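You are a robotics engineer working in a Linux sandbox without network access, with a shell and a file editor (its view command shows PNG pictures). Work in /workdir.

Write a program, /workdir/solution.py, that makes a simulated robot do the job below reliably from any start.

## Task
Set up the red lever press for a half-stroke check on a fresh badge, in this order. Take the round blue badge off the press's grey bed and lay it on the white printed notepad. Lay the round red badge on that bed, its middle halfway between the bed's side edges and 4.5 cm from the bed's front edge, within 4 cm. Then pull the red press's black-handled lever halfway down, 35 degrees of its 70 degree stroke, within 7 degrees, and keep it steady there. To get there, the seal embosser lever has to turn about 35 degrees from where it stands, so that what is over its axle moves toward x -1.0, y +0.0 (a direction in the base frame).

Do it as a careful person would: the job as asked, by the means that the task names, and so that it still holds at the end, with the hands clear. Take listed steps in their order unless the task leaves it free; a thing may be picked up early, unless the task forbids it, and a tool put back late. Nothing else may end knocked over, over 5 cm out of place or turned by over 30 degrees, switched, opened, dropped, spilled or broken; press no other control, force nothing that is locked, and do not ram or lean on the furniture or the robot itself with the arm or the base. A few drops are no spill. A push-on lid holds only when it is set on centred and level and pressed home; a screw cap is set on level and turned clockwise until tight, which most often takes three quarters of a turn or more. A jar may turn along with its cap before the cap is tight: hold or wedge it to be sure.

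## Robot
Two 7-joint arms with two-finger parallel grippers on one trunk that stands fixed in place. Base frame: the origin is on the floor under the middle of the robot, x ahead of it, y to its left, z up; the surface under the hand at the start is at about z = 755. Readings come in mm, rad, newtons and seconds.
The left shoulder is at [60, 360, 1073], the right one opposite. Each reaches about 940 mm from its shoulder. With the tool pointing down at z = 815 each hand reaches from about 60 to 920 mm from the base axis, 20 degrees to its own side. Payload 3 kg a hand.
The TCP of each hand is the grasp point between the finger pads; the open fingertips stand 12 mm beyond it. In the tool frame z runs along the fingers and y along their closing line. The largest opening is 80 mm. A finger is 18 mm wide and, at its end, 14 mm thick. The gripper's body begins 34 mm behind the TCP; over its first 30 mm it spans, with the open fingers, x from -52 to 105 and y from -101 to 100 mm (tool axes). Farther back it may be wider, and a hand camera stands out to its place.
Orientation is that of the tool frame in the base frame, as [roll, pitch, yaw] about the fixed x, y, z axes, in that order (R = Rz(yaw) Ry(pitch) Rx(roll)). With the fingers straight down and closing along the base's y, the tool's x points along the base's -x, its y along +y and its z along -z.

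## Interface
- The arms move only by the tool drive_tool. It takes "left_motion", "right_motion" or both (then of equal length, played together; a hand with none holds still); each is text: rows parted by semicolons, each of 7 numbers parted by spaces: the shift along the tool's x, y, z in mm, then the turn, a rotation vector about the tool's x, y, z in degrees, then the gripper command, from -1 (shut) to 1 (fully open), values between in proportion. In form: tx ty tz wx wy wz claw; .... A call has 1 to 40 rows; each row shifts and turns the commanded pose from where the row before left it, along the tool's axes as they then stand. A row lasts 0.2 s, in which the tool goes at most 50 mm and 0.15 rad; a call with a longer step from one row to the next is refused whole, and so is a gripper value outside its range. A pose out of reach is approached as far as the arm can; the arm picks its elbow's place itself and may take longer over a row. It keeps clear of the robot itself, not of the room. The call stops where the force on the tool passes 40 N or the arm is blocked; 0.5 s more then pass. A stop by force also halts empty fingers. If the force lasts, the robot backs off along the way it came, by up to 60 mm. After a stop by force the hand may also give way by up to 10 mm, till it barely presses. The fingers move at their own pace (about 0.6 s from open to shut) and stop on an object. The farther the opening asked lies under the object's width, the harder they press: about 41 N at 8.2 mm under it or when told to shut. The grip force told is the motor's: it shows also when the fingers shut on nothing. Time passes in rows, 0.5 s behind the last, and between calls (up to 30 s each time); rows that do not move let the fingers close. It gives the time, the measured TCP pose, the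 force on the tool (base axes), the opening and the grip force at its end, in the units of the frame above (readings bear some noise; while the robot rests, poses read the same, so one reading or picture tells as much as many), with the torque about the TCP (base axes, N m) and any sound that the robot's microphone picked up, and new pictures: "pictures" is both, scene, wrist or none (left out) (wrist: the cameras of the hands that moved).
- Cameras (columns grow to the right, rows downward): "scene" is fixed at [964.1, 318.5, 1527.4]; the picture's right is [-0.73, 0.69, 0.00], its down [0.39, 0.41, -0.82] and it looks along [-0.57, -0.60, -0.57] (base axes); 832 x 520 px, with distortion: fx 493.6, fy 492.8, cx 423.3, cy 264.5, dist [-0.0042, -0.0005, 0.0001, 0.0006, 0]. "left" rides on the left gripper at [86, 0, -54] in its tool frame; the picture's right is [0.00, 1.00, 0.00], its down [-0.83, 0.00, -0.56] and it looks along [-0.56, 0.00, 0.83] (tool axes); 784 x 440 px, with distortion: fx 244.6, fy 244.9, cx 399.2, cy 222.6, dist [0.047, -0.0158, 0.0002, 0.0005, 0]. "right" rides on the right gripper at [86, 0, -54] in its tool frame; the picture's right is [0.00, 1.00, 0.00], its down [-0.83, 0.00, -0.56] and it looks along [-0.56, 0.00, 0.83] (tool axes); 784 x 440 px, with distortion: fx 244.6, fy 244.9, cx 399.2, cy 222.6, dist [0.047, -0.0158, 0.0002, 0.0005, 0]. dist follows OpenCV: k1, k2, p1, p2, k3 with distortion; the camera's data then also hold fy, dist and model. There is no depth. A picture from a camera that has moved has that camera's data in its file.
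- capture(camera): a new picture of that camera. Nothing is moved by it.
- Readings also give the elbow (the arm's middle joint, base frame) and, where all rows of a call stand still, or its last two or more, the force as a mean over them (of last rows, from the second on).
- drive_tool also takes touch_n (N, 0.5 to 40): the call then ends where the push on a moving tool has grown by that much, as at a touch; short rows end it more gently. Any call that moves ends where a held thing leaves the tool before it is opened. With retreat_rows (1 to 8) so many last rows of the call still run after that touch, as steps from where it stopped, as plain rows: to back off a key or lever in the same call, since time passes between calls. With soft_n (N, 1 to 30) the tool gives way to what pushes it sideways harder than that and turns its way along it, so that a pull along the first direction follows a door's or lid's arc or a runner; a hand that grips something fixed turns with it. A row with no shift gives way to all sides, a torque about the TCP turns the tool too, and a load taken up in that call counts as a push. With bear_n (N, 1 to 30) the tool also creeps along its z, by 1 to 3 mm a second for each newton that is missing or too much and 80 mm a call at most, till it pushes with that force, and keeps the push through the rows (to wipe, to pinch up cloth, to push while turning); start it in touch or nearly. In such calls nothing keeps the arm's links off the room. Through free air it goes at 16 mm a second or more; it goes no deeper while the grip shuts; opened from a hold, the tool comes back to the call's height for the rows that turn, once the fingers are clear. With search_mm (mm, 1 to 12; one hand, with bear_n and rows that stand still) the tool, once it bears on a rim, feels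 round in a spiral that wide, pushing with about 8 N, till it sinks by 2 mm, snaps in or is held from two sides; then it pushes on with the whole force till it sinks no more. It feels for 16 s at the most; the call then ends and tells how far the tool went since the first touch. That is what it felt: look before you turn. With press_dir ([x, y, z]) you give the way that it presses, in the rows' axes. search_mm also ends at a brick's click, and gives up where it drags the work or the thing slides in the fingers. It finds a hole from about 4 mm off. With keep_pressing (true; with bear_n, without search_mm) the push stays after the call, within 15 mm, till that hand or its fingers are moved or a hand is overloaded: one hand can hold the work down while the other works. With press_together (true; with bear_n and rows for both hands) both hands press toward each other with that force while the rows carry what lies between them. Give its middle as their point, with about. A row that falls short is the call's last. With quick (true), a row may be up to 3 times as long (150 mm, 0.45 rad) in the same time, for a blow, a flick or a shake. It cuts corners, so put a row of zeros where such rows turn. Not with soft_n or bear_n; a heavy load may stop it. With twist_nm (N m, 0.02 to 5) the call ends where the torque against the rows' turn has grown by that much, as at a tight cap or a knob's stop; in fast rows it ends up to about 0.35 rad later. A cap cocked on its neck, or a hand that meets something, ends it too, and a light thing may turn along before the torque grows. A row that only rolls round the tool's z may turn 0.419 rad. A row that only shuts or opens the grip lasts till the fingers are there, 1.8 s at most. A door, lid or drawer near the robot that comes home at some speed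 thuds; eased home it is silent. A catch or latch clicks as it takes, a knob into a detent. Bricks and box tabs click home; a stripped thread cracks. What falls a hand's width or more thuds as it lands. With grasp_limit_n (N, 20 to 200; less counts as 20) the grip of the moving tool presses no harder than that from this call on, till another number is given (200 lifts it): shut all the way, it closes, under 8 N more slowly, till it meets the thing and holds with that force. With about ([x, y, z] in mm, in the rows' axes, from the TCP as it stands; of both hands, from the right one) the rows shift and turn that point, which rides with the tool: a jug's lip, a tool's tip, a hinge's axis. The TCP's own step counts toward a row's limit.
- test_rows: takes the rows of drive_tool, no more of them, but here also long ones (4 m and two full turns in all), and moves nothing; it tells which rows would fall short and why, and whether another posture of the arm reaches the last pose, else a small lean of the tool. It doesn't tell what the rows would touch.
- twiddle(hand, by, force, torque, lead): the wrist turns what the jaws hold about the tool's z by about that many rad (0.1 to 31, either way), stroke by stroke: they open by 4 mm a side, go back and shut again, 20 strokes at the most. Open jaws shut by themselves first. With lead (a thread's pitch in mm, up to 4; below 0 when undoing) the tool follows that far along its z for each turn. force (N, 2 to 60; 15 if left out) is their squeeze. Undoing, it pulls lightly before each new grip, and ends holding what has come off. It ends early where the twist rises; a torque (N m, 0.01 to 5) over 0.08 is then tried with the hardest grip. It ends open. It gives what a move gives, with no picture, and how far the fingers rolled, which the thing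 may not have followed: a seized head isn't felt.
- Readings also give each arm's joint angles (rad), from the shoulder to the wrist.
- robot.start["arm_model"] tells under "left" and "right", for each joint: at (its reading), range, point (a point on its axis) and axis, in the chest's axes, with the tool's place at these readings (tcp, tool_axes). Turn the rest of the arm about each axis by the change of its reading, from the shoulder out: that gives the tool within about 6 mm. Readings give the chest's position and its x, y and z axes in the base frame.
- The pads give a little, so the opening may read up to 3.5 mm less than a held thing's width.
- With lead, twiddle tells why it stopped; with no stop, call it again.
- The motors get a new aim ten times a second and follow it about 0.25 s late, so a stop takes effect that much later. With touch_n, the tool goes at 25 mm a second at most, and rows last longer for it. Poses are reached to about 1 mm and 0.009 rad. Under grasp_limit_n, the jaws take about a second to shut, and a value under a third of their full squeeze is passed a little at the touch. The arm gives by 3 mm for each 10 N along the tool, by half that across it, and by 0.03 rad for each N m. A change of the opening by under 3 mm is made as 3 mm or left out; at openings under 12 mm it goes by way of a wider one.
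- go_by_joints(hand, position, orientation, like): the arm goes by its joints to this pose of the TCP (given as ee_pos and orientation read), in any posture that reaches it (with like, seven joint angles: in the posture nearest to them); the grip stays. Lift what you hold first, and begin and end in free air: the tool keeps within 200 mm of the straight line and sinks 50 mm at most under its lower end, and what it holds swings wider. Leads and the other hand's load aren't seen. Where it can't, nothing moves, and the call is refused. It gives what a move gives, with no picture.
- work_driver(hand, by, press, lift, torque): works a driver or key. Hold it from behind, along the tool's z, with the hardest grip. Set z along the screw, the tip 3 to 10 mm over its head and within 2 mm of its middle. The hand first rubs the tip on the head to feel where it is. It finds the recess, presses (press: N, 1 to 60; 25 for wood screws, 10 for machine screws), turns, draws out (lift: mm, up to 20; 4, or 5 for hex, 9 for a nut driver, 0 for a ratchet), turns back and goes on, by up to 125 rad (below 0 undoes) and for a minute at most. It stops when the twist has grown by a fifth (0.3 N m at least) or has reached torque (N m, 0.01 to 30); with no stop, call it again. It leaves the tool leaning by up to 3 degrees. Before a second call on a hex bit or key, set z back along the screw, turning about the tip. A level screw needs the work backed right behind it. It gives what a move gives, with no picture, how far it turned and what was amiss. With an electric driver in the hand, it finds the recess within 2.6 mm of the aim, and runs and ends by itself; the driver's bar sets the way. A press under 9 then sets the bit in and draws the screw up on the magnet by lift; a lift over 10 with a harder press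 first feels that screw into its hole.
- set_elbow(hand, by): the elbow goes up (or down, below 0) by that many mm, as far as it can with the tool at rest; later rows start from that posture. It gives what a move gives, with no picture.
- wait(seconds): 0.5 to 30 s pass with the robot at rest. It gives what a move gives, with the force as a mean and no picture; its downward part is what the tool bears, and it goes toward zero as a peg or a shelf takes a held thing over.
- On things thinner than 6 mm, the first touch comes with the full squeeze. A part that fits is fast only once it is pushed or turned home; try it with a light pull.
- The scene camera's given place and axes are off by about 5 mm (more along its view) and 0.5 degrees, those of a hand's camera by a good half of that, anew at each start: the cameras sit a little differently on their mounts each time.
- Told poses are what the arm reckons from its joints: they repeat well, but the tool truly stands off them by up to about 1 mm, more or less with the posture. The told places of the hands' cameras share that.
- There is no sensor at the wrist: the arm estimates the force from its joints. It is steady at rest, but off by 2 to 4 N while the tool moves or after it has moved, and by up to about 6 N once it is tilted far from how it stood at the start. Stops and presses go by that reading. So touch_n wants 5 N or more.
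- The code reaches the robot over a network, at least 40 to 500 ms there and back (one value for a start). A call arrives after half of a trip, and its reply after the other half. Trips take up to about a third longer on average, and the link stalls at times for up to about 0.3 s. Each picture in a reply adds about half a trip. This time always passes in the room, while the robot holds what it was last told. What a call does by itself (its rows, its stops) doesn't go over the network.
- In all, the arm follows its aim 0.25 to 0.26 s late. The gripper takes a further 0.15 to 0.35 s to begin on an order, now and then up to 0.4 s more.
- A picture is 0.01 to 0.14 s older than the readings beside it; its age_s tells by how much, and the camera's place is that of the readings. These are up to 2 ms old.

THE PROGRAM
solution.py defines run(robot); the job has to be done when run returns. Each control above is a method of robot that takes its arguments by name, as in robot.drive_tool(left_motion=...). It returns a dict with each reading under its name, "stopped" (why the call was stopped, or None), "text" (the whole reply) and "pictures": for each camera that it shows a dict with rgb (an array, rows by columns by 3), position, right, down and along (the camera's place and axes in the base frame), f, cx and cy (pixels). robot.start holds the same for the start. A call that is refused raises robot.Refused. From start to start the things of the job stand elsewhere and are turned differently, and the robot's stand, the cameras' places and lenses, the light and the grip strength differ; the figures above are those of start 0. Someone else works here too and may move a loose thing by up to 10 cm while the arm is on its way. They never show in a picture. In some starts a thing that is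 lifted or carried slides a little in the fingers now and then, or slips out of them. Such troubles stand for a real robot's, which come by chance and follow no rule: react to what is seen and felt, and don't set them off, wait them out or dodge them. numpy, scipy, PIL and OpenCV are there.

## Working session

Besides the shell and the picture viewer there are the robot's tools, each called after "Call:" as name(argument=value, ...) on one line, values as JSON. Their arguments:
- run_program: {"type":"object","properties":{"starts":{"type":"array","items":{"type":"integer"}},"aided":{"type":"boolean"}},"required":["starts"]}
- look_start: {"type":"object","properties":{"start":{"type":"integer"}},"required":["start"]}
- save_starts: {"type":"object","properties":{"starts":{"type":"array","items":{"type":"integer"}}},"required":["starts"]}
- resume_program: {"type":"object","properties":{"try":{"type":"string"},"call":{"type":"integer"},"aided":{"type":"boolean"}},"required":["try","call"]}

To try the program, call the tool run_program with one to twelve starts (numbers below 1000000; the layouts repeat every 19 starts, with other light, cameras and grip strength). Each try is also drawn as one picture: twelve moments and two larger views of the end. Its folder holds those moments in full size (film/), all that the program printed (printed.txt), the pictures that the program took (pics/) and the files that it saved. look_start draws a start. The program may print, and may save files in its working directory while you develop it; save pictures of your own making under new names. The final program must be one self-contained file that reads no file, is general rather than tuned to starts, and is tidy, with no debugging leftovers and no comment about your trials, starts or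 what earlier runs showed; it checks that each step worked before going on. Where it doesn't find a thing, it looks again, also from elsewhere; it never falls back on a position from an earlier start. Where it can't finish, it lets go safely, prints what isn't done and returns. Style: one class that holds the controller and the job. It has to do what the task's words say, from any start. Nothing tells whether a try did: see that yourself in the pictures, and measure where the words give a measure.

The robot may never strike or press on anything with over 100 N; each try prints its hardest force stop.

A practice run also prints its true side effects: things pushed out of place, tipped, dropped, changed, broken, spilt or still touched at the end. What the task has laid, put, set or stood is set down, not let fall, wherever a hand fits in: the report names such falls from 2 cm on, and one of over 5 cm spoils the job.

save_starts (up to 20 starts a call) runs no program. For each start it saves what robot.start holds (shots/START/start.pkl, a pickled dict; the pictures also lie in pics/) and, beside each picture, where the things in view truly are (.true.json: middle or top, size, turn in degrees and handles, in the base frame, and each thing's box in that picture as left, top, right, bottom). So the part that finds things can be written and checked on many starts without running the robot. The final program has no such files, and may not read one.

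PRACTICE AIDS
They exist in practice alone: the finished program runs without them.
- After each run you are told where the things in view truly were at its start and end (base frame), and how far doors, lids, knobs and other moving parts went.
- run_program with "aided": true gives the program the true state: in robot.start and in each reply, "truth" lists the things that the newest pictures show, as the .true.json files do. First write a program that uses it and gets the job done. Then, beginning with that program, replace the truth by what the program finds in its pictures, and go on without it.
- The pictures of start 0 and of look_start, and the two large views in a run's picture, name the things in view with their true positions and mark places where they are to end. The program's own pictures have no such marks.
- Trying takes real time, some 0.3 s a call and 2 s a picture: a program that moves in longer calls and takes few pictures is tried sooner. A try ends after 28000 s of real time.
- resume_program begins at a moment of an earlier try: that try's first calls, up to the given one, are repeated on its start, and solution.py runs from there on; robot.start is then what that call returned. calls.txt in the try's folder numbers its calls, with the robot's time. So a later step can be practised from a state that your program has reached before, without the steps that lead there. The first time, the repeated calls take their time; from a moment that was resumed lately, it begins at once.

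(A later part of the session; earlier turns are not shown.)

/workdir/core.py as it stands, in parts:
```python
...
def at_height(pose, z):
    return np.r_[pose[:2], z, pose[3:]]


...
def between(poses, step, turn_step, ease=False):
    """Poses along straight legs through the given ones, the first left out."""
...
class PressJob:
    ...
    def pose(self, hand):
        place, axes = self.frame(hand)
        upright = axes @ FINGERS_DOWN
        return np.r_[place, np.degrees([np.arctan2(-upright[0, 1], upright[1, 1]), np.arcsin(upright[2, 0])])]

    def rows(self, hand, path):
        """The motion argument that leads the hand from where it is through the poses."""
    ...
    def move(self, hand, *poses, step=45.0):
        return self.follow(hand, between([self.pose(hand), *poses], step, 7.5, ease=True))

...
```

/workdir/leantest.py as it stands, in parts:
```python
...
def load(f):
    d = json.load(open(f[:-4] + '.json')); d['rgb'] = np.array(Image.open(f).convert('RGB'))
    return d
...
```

View /workdir/runs/025_start125/film.png

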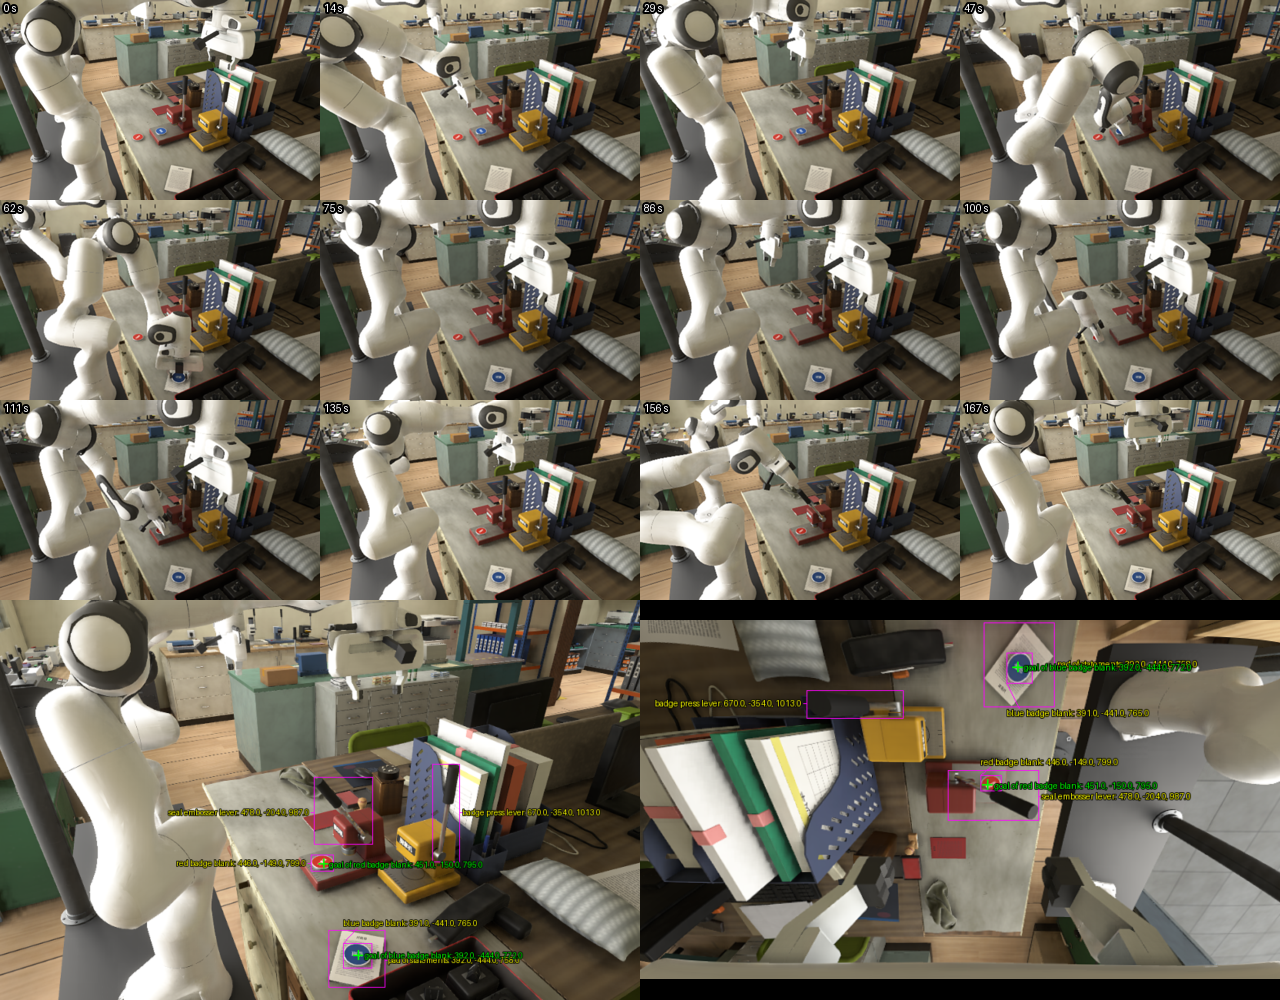

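```bash
cd /workdir && cat core.py shim.py > solution.py
```

```text
(no output)
```

Call:
run_program(starts=[125], aided=true)

```text
start 125: the program ran to its end; ended at 168 s after 87 calls; force stops 0; side effects: none; picture: runs/026_start125/film.png
truly, at the start (base frame, mm): blue badge blank middle [446.0, -150.0, 799.0], turned -90.0 degrees; pad of statements middle [392.0, -444.0, 758.0], turned -40.0 degrees; red badge blank middle [328.0, -95.0, 759.0], turned 29.0 degrees; seal embosser bed top [491.0, -150.0, 795.0], turned -90.0 degrees; seal embosser lever middle [550.0, -204.0, 1010.0], turned to 0.0 degrees (shut 0.0, open 70.0); badge press lever middle [670.0, -354.0, 1013.0], turned to 0.0 degrees (shut 0.0, open 70.0)
truly, at the end (base frame, mm): blue badge blank middle [390.0, -442.0, 765.0], turned 150.0 degrees; pad of statements middle [392.0, -444.0, 758.0], turned -40.0 degrees; red badge blank middle [448.0, -148.0, 799.0], turned 29.0 degrees; seal embosser bed top [491.0, -150.0, 795.0], turned -90.0 degrees; seal embosser lever middle [478.0, -204.0, 987.0], turned to 34.8 degrees (shut 0.0, open 70.0); badge press lever middle [670.0, -354.0, 1013.0], turned to 0.0 degrees (shut 0.0, open 70.0)
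truly, parts that move: seal embosser lever turns from 0 (shut) to 70 (open) degrees: 0 at the start, 0 to 34.8 on the way, 34.8 at the end; badge press lever turns from 0 (shut) to 70 (open) degrees: 0 at the start, 0 to 0 on the way, 0 at the end; seal embosser ram slides from -1 (shut) to 31 (open) mm: -1 at the start, -1 to 13.9 on the way, 13.9 at the end; badge press ram slides from -1 (shut) to 31 (open) mm: -1 at the start, -1 to -1 on the way, -1 at the end; cream cabinet top drawer key turns from 0 (shut) to 90 (open) degrees: -0 at the start, -0 to -0 on the way, -0 at the end; cream cabinet top drawer slides from 0 (shut) to 285 (open) mm: 0 at the start, 0 to 0 on the way, 0 at the end; cream cabinet middle drawer slides from 0 (shut) to 285 (open) mm: 0 at the start, 0 to 0 on the way, 0 at the end
Done: blue badge on the notepad, red badge on the bed, lever at half stroke.
```

```bash
cd /workdir && cp core.py solution.py; grep -E '^#' runs/026_start125/log.txt | grep -v capture | sed 's/ q\[.*\] / /' | cut -c1-190 | sed -n 12,70p; paste <(cut -d' ' -f1,2,4 runs/025_start125/calls.txt) <(cut -d' ' -f2 runs/026_start125/calls.txt) | awk '{d=$2-p; e=$4-q; p=$2; q=$4; if (d-e>0.25||e-d>0.25) print $1,$3,d,e}'
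```

```text
#24 t37.8 r n3 [] p[430.8, -148.4, 851.9] F[0.2, -1.3, 0.0] w80.0 
#26 t39.5 r n3 [] p[442.7, -149.7, 825.1] F[-0.6, -1.7, -0.6] w80.0 
#27 t42.0 r n9 ['touch_n'] p[443.8, -149.4, 813.9] F[-0.4, -1.0, 0.3] w80.0 
#28 t45.0 r n22 ['touch_n'] p[444.1, -149.6, 809.4] F[0.6, -1.3, 0.2] w80.0 STOP stopped in row 11 (right hand): the force on the tool changed by as much as was asked; the commanded pose now
#29 t45.9 r n1 [] p[443.3, -149.8, 809.8] F[1.2, -0.8, 0.4] w80.0 
#30 t47.7 r n1 [] p[443.2, -149.9, 809.9] F[1.2, -0.3, 0.6] w56.6 
#32 t56.1 r n33 [] p[392.3, -439.3, 820.9] F[0.4, -0.5, 0.1] w56.6 
#34 t58.0 r n3 [] p[391.6, -439.9, 786.8] F[0.9, -1.1, 0.1] w56.6 
#35 t59.7 r n5 ['touch_n'] p[392.2, -439.1, 780.5] F[0.2, -0.7, 0.8] w56.6 
#36 t62.6 r n23 ['touch_n'] p[391.6, -439.1, 776.1] F[1.1, -0.1, 1.3] w56.6 STOP stopped in row 11 (right hand): the force on the tool changed by as much as was asked; the commanded pose now
#37 t64.0 r n1 [] p[391.6, -439.3, 776.1] F[1.0, -0.4, 1.5] w80.0 
#38 t66.1 r n7 [] p[409.0, -410.6, 901.9] F[1.1, -0.7, -0.3] w80.0 
#40 t69.5 r n11 [] p[411.1, -405.6, 1205.8] F[0.6, -1.1, 0.2] w80.0 
#41 t75.4 r n26 [] p[380.1, -579.9, 1243.4] F[0.8, -0.7, -0.1] w80.0 
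#43 t79.9 l n16 [] p[315.2, -102.1, 1204.5] F[0.9, -2.5, 0.4] w80.0 
#46 t81.9 l n3 [] p[314.8, -21.5, 1204.0] F[2.1, -2.2, 1.7] w80.0 
#48 t83.8 l n4 [] p[245.6, -103.0, 1204.7] F[2.9, -0.3, 0.6] w80.0 
#51 t86.9 l n4 [] p[313.5, -98.4, 1204.5] F[0.3, -2.1, 0.6] w80.0 
#53 t90.9 l n0 ['joints'] p[313.3, -98.4, 1204.7] F[1.0, -3.0, 1.9] w80.0 
#55 t94.3 l n11 [] p[291.8, -99.9, 894.2] F[-0.5, -0.6, 1.5] w80.0 
#57 t96.0 l n3 [] p[312.6, -98.9, 812.4] F[-1.9, -0.8, 0.9] w80.0 
#59 t98.0 l n4 [] p[326.6, -96.0, 785.4] F[-0.7, 0.8, -0.1] w80.0 
#60 t100.5 l n9 ['touch_n'] p[326.2, -96.6, 773.6] F[-1.5, 0.1, 0.7] w80.0 
#61 t103.0 l n22 ['touch_n'] p[325.4, -95.8, 769.6] F[-0.3, -0.5, 0.2] w80.0 STOP stopped in row 9 (left hand): the force on the tool changed by as much as was asked; the commanded pose now 
#62 t103.9 l n1 [] p[326.3, -96.6, 770.5] F[-0.3, 0.2, 0.0] w80.0 
#63 t105.8 l n1 [] p[326.1, -96.2, 770.0] F[-0.3, 0.0, 0.3] w56.6 
#65 t109.5 l n14 [] p[446.5, -148.9, 820.6] F[-0.5, 0.2, 0.4] w56.6 
#66 t110.4 l n1 [] p[445.4, -148.9, 821.9] F[-1.2, -2.0, -0.2] w56.6 
#67 t112.3 l n6 ['touch_n'] p[445.3, -149.1, 813.4] F[-2.1, -0.6, 0.0] w56.6 
#68 t115.0 l n21 ['touch_n'] p[445.9, -148.7, 810.4] F[-1.0, -0.8, 1.4] w56.6 STOP stopped in row 10 (left hand): the force on the tool changed by as much as was asked; the commanded pose no
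#69 t116.3 l n1 [] p[445.8, -148.8, 810.4] F[-1.0, -1.0, 0.7] w79.4 
#70 t118.4 l n7 [] p[412.0, -148.2, 935.3] F[-0.9, -0.8, 0.0] w79.4 
#72 t121.6 l n10 [] p[410.7, -147.8, 1205.3] F[-0.8, -0.2, 0.3] w79.4 
#73 t125.9 l n18 [] p[379.0, 339.7, 1245.3] F[0.3, -1.1, 1.1] w79.4 
#74 t130.6 r n20 [] p[515.4, -273.4, 1290.4] F[-0.1, -1.4, 0.2] w80.0 
#76 t135.7 r n20 [] p[547.1, -203.5, 1183.4] F[-0.6, -1.3, -0.4] w80.0 
#77 t139.2 r n14 ['touch_n'] p[548.0, -203.6, 1112.7] F[1.0, 0.3, 0.2] w80.0 
#78 t140.9 r n1 [] p[548.0, -204.0, 1112.8] F[0.6, -1.6, -0.4] w25.0 
#79 t148.6 r n35 [] p[417.8, -203.9, 1071.3] F[6.2, -4.8, 0.0] w25.0 
#81 t155.3 r n1 [] p[417.5, -203.7, 1071.2] F[1.4, -1.8, 0.1] w80.0 
#82 t157.2 r n6 [] p[375.7, -202.6, 1130.5] F[0.6, -2.0, -1.8] w80.0 
#83 t159.1 r n6 [] p[375.8, -202.8, 1205.1] F[-0.3, -0.7, -0.5] w80.0 
#84 t163.8 r n20 [] p[515.4, -273.7, 1289.5] F[0.3, -1.5, 0.9] w80.0 
28 drive_tool 2.4 3
```

```bash
cd /workdir && cat > solution.py <<'E'
def run(robot):
    print(robot.start["stopped"]); print(robot.start["text"][:900])
E
```

```text
(no output)
```

Call:
resume_program(try="025_start125", call=28)

```text
start 125: the program ran to its end; ended at 44 s after 0 calls; force stops 1, the hardest at 40 N; side effects: seal embosser is still touched; picture: runs/027_start125/film.png
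truly, at the start (base frame, mm): blue badge blank middle [446.0, -150.0, 799.0], turned -90.0 degrees; pad of statements middle [392.0, -444.0, 758.0], turned -40.0 degrees; red badge blank middle [328.0, -95.0, 759.0], turned 29.0 degrees; seal embosser bed top [491.0, -150.0, 795.0], turned -90.0 degrees; seal embosser lever middle [550.0, -204.0, 1010.0], turned to 0.0 degrees (shut 0.0, open 70.0); badge press lever middle [670.0, -354.0, 1013.0], turned to 0.0 degrees (shut 0.0, open 70.0)
truly, at the end (base frame, mm): blue badge blank middle [446.0, -150.0, 799.0], turned -90.0 degrees; pad of statements middle [392.0, -444.0, 758.0], turned -40.0 degrees; red badge blank middle [328.0, -95.0, 759.0], turned 29.0 degrees; seal embosser bed top [491.0, -150.0, 795.0], turned -90.0 degrees; seal embosser lever middle [550.0, -204.0, 1010.0], turned to 0.0 degrees (shut 0.0, open 70.0); seal embosser ram middle [530.0, -150.0, 837.0], slid to -1.0 (shut -1.0, open 31.0); seal embosser middle [520.0, -150.0, 838.0], turned -90.0 degrees; badge press ram middle [650.0, -290.0, 840.0], slid to -1.0 (shut -1.0, open 31.0); cream cabinet top drawer key middle [271.0, 2.0, 684.0], turned to -0.0 degrees (shut 0.0, open 90.0); cream cabinet top drawer middle [415.0, -7.0, 590.0], slid to 0.0 (shut 0.0, open 285.0); badge press middle [670.0, -290.0, 839.0], turned -90.0 degrees; red membership book middle [585.0, 115.0, 757.0], turned -90.0 degrees; brown toner carton middle [455.0, -294.0, 515.0], turned -90.0 degrees; paid stamp middle [710.0, 80.0, 794.0], turned -90.0 degrees; badge press lever middle [670.0, -354.0, 1013.0], turned to 0.0 degrees (shut 0.0, open 70.0); pad of order forms middle [825.0, -183.0, 909.0], turned -90.0 degrees
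truly, parts that move: seal embosser lever turns from 0 (shut) to 70 (open) degrees: 0 at the start, 0 to 0 on the way, 0 at the end; badge press lever turns from 0 (shut) to 70 (open) degrees: 0 at the start, 0 to 0 on the way, 0 at the end; seal embosser ram slides from -1 (shut) to 31 (open) mm: -1 at the start, -1 to -1 on the way, -1 at the end; badge press ram slides from -1 (shut) to 31 (open) mm: -1 at the start, -1 to -1 on the way, -1 at the end; cream cabinet top drawer key turns from 0 (shut) to 90 (open) degrees: -0 at the start, -0 to -0 on the way, -0 at the end; cream cabinet top drawer slides from 0 (shut) to 285 (open) mm: 0 at the start, 0 to 0 on the way, 0 at the end
stopped in row 9 (right hand): the force on the tool passed its limit at 40 N (the readings are from after the stop); the commanded pose is now the measured one
clock: 44.2
left_ee_pos: [379.7, 340.0, 1245.5]
left_orientation: [3.142, 0.0, 3.14]
left_force: [1.4, -0.6, 0.7]
left_wrist_torque: [0.09, 0.17, -0.01]
left_gripper_width: 80.0
left_finger_force: 0.0
left_joint angles: [0.504, -0.775, -0.281, 2.279, -0.195, 1.616, 0.291]
left_elbow: [-73.2, 459.1, 1353.8]
right_ee_pos: [443.9, -149.9, 809.2]
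right_orientation: [3.141, 0.261, -3.135]
right_force: [0.8, -1.8, -0.6]
right_wrist_torque: [0.06, 0.04, 0.28]
right_gripper_width: 80.0
right_finger_force: 0.1
right_joint angles: [-0.744, 0.59, 1.073, 2.55, -1.6, 0.555, 1.695]
right_elbow: [263.0, -448.0, 1314.0]
right joints allow a turn about the tool's z of: [0.349, -5.236]
chest position: [0.2, 0.2, 1073.0]
chest axes: [[1.0, 0.0, 0.0], [0.0, 1.0, 0.0], [0.0, 0.0, 1.0]]
stops so far: 1, the hardest at 40 N
stopped in row 9 (right hand): the force on the tool passed its limit at 40 N (the read
```

```bash
cd /workdir && cp core.py solution.py; python3 - <<'E'
import pickle,glob
f=glob.glob('shots/*/start.pkl')[0]
s=pickle.load(open(f,'rb'))
print(s['arm_model']['right']['range'])
E
grep -E '^#' runs/026_start125/log.txt | grep -v capture | sed -E 's/ F\[[^]]*\]//' | cut -c1-130 | sed -n 8,22p
echo; for d in runs/02[0-2]*/; do [ -f $d/log.txt ] && python3 - $d <<'E'
import sys,re
d=sys.argv[1]; m6={'l':9,'r':9}; j=[]
for l in open(d+'log.txt'):
    m=re.match(r'#(\d+) t(\S+) (\w) n\d+ (\[.*?\]) p(\[.*?\]) F(\[.*?\]) w(\S+) q(\[.*?\])',l)
    if m:
        q=eval(m[8]); m6[m[3]]=min(m6[m[3]],q[5])
        if 'joints' in m[4] and m[3]=='r': j.append(q[:3])
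print(d,m6,j)
E
done
```

```text
[[-2.86234, 2.86234], [-1.72788, 1.72788], [-2.86234, 2.86234], [0.10472, 3.03687], [-2.86234, 2.86234], [-0.57596, 3.12414], [-3.64774, 2.07694]]
#17 t25.1 r n4 [] p[306.0, -439.6, 1204.0] w80.0 q[-0.18, -0.81, -0.06, 2.4, -0.09, 1.75, -0.22] 
#20 t29.6 r n12 [] p[429.4, -147.8, 1205.7] w80.0 q[-0.02, -0.33, 0.42, 2.01, 0.21, 1.63, 0.35] 
#21 t33.4 r n0 ['joints'] p[429.8, -147.9, 1205.9] w80.0 q[-1.29, 0.74, 2.15, 1.99, -0.42, 1.72, 1.0] 
#22 t36.1 r n10 [] p[407.5, -148.2, 934.1] w80.0 q[-1.44, 0.61, 1.91, 2.73, -1.17, 0.76, 1.41] 
#24 t37.8 r n3 [] p[430.8, -148.4, 851.9] w80.0 q[-0.93, 0.46, 1.31, 2.63, -1.4, 0.52, 1.58] 
#26 t39.5 r n3 [] p[442.7, -149.7, 825.1] w80.0 q[-0.8, 0.55, 1.14, 2.57, -1.52, 0.55, 1.65] 
#27 t42.0 r n9 ['touch_n'] p[443.8, -149.4, 813.9] w80.0 q[-0.76, 0.58, 1.09, 2.56, -1.59, 0.55, 1.69] 
#28 t45.0 r n22 ['touch_n'] p[444.1, -149.6, 809.4] w80.0 q[-0.74, 0.59, 1.07, 2.55, -1.61, 0.56, 1.71] STOP stopped in row 11 (ri
#29 t45.9 r n1 [] p[443.3, -149.8, 809.8] w80.0 q[-0.74, 0.59, 1.08, 2.55, -1.59, 0.55, 1.7] 
#30 t47.7 r n1 [] p[443.2, -149.9, 809.9] w56.6 q[-0.74, 0.58, 1.08, 2.55, -1.59, 0.56, 1.7] 
#32 t56.1 r n33 [] p[392.3, -439.3, 820.9] w56.6 q[1.24, 0.24, -1.31, 2.84, -0.03, 0.35, 2.04] 
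#34 t58.0 r n3 [] p[391.6, -439.9, 786.8] w56.6 q[0.94, 0.36, -0.93, 2.82, 0.25, 0.25, 1.87] 
#35 t59.7 r n5 ['touch_n'] p[392.2, -439.1, 780.5] w56.6 q[0.95, 0.41, -0.9, 2.8, 0.41, 0.25, 1.76] 
#36 t62.6 r n23 ['touch_n'] p[391.6, -439.1, 776.1] w56.6 q[0.91, 0.42, -0.86, 2.79, 0.43, 0.24, 1.75] STOP stopped in row 11 (rig
#37 t64.0 r n1 [] p[391.6, -439.3, 776.1] w80.0 q[0.9, 0.41, -0.85, 2.8, 0.43, 0.23, 1.74] 

runs/020_start39/ {'l': 0.86, 'r': 9} []
runs/021_start39/ {'l': 0.86, 'r': 9} []
runs/022_start57/ {'l': 0.25, 'r': 0.23} [[-1.13, 0.7, 1.88]]
runs/022_start59/ {'l': 0.35, 'r': 0.34} [[-1.18, 0.7, 2.0]]
runs/022_start61/ {'l': 0.61, 'r': 0.18} []
runs/022_start62/ {'l': 1.61, 'r': 0.68} [[-1.3, 0.75, 2.05]]
runs/022_start63/ {'l': 0.33, 'r': 0.29} [[-1.0, 0.65, 1.8]]
runs/022_start65/ {'l': 0.49, 'r': 0.3} [[-0.99, 0.65, 1.8]]
runs/022_start67/ {'l': 0.06, 'r': 0.42} [[-1.0, 0.65, 1.8]]
runs/022_start70/ {'l': 0.44, 'r': 0.16} [[-1.0, 0.65, 1.8]]
runs/022_start74/ {'l': -0.12, 'r': 0.55} [[-1.17, 0.69, 2.0]]
runs/022_start75/ {'l': 0.29, 'r': 0.43} [[-0.99, 0.65, 1.79]]
```

```bash
cd /workdir && cat core.py > solution.py && cat >> solution.py <<'E'

def run(robot):
    j = PressJob(robot); h = "right"
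    base = j.pose(h)
    rng = np.random.default_rng(0)
    for step in (1.5, 0.6, 0.3):
        out = []
        for k in range(10):
            j.move(h, at_height(base, 812.0 + rng.uniform(0, 1.0)), step=15.0)
            path = between([j.pose(h), at_height(base, 807.0)], step, 2.0)
            res = []
            thr = (12.0, 25.0)[k % 2]
            r = robot.drive_tool(**j.rows(h, path), touch_n=thr); j.readings.update(r)
            s = r["stopped"]
            out.append(f"{thr:.0f}:" + ("-" if not s else "LIMIT" + s.split("limit at")[1][:5] if "limit" in s else "T") + f" z{r['right_ee_pos'][2]} F{r['right_force'][2]}")
        print(step, out)
    j.move(h, base)
E
```

```text
(no output)
```

Call:
resume_program(try="025_start125", call=27)

```text
start 125: the program ran to its end; ended at 134 s after 61 calls; force stops 3, the hardest at 40 N; side effects: none; picture: runs/028_start125/film.png
truly, at the start (base frame, mm): blue badge blank middle [446.0, -150.0, 799.0], turned -90.0 degrees; pad of statements middle [392.0, -444.0, 758.0], turned -40.0 degrees; red badge blank middle [328.0, -95.0, 759.0], turned 29.0 degrees; seal embosser bed top [491.0, -150.0, 795.0], turned -90.0 degrees; seal embosser lever middle [550.0, -204.0, 1010.0], turned to 0.0 degrees (shut 0.0, open 70.0); badge press lever middle [670.0, -354.0, 1013.0], turned to 0.0 degrees (shut 0.0, open 70.0)
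truly, at the end (base frame, mm): blue badge blank middle [446.0, -150.0, 799.0], turned -90.0 degrees; pad of statements middle [392.0, -444.0, 758.0], turned -40.0 degrees; red badge blank middle [328.0, -95.0, 759.0], turned 29.0 degrees; seal embosser bed top [491.0, -150.0, 795.0], turned -90.0 degrees; seal embosser lever middle [550.0, -204.0, 1010.0], turned to 0.1 degrees (shut 0.0, open 70.0); seal embosser ram middle [530.0, -150.0, 837.0], slid to -0.9 (shut -1.0, open 31.0); seal embosser middle [520.0, -150.0, 838.0], turned -90.0 degrees; badge press ram middle [650.0, -290.0, 840.0], slid to -1.0 (shut -1.0, open 31.0); cream cabinet top drawer key middle [271.0, 2.0, 684.0], turned to -0.0 degrees (shut 0.0, open 90.0); cream cabinet top drawer middle [415.0, -7.0, 590.0], slid to 0.0 (shut 0.0, open 285.0); badge press middle [670.0, -290.0, 839.0], turned -90.0 degrees; red membership book middle [585.0, 115.0, 757.0], turned -90.0 degrees; brown toner carton middle [455.0, -294.0, 515.0], turned -90.0 degrees; paid stamp middle [710.0, 80.0, 794.0], turned -90.0 degrees; badge press lever middle [670.0, -354.0, 1013.0], turned to 0.0 degrees (shut 0.0, open 70.0); pad of order forms middle [825.0, -183.0, 909.0], turned -90.0 degrees
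truly, parts that move: seal embosser lever turns from 0 (shut) to 70 (open) degrees: 0 at the start, 0 to 0.1 on the way, 0.1 at the end; badge press lever turns from 0 (shut) to 70 (open) degrees: 0 at the start, 0 to 0 on the way, 0 at the end; seal embosser ram slides from -1 (shut) to 31 (open) mm: -1 at the start, -1 to -0.9 on the way, -0.9 at the end; badge press ram slides from -1 (shut) to 31 (open) mm: -1 at the start, -1 to -1 on the way, -1 at the end; cream cabinet top drawer key turns from 0 (shut) to 90 (open) degrees: -0 at the start, -0 to -0 on the way, -0 at the end; cream cabinet top drawer slides from 0 (shut) to 285 (open) mm: 0 at the start, 0 to 0 on the way, 0 at the end
1.5 ['12:LIMIT 40 N z809.2 F1.3', '25:- z809.2 F7.3', '12:- z809.2 F8.3', '25:- z809.2 F6.1', '12:- z809.2 F5.5', '25:- z809.3 F4.7', '12:- z809.2 F6.6', '25:- z809.0 F4.4', '12:LIMIT 40 N z809.2 F-1.1', '25:- z809.3 F5.8']
0.6 ['12:- z809.2 F6.0', '25:- z809.2 F6.6', '12:- z809.3 F6.6', '25:- z809.2 F5.4', '12:- z809.1 F2.7', '25:- z809.2 F5.1', '12:- z809.3 F6.2', '25:- z809.2 F8.7', '12:- z809.2 F6.0', '25:- z809.3 F5.4']
0.3 ['12:- z809.2 F4.8', '25:- z809.0 F6.0', '12:- z809.2 F5.8', '25:- z809.1 F5.6', '12:LIMIT 40 N z809.3 F-0.4', '25:- z809.1 F9.4', '12:- z809.1 F7.1', '25:- z809.0 F6.6', '12:- z809.2 F6.4', '25:- z809.3 F10.8']
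```

```bash
cd /workdir && cp core.py solution.py; grep -rH "passed its limit" runs/*/log.txt runs/*/printed.txt 2>/dev/null | sed -E 's/ q\[[^]]*\]//; s/\(the readings.*//' | cut -c1-230 | head -40; echo; grep -c "changed by as much" runs/*/log.txt | awk -F: '{s+=$2} END {print s" touch stops"}'
```

```text
runs/005_start2/log.txt:#26 t41.3 r n14 ['touch_n'] p[493.0, -150.6, 809.2] F[0.2, 0.5, 2.5] w80.1 STOP stopped in row 9 (right hand): the force on the tool passed its limit at 40 N 
runs/007_start15/log.txt:#29 t38.1 r n20 ['touch_n'] p[443.1, -149.6, 809.5] F[-0.1, 1.2, 0.3] w80.1 STOP stopped in row 11 (right hand): the force on the tool passed its limit at 40 N 
runs/009_start15/printed.txt:step1.0 38.1 809.3 [-0.1, 1.2, 0.3] : the force on the tool passed its limit at 4
runs/009_start15/printed.txt:stopped in row 11 (right hand): the force on the tool passed its limit at 40 N 
runs/009_start15/printed.txt:step2.5 58.0 809.1 [-0.1, -0.1, -1.1]  the force on the tool passed its limit at 40
runs/009_start15/printed.txt:stopped in row 6 (right hand): the force on the tool passed its limit at 40 N 
runs/009_start15/printed.txt:aim 804.5 79.4 809.5 [0.6, -1.3, -0.8]  the force on the tool passed its limit at 42
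runs/027_start125/printed.txt:stopped in row 9 (right hand): the force on the tool passed its limit at 40 N 
runs/027_start125/printed.txt:stopped in row 9 (right hand): the force on the tool passed its limit at 40 N (the read

194 touch stops
```

```bash
cd /workdir && cp core.py solution.py && md5sum solution.py
```

```text
ac61adf652e97ec170e5ee9961488c25  solution.py
```

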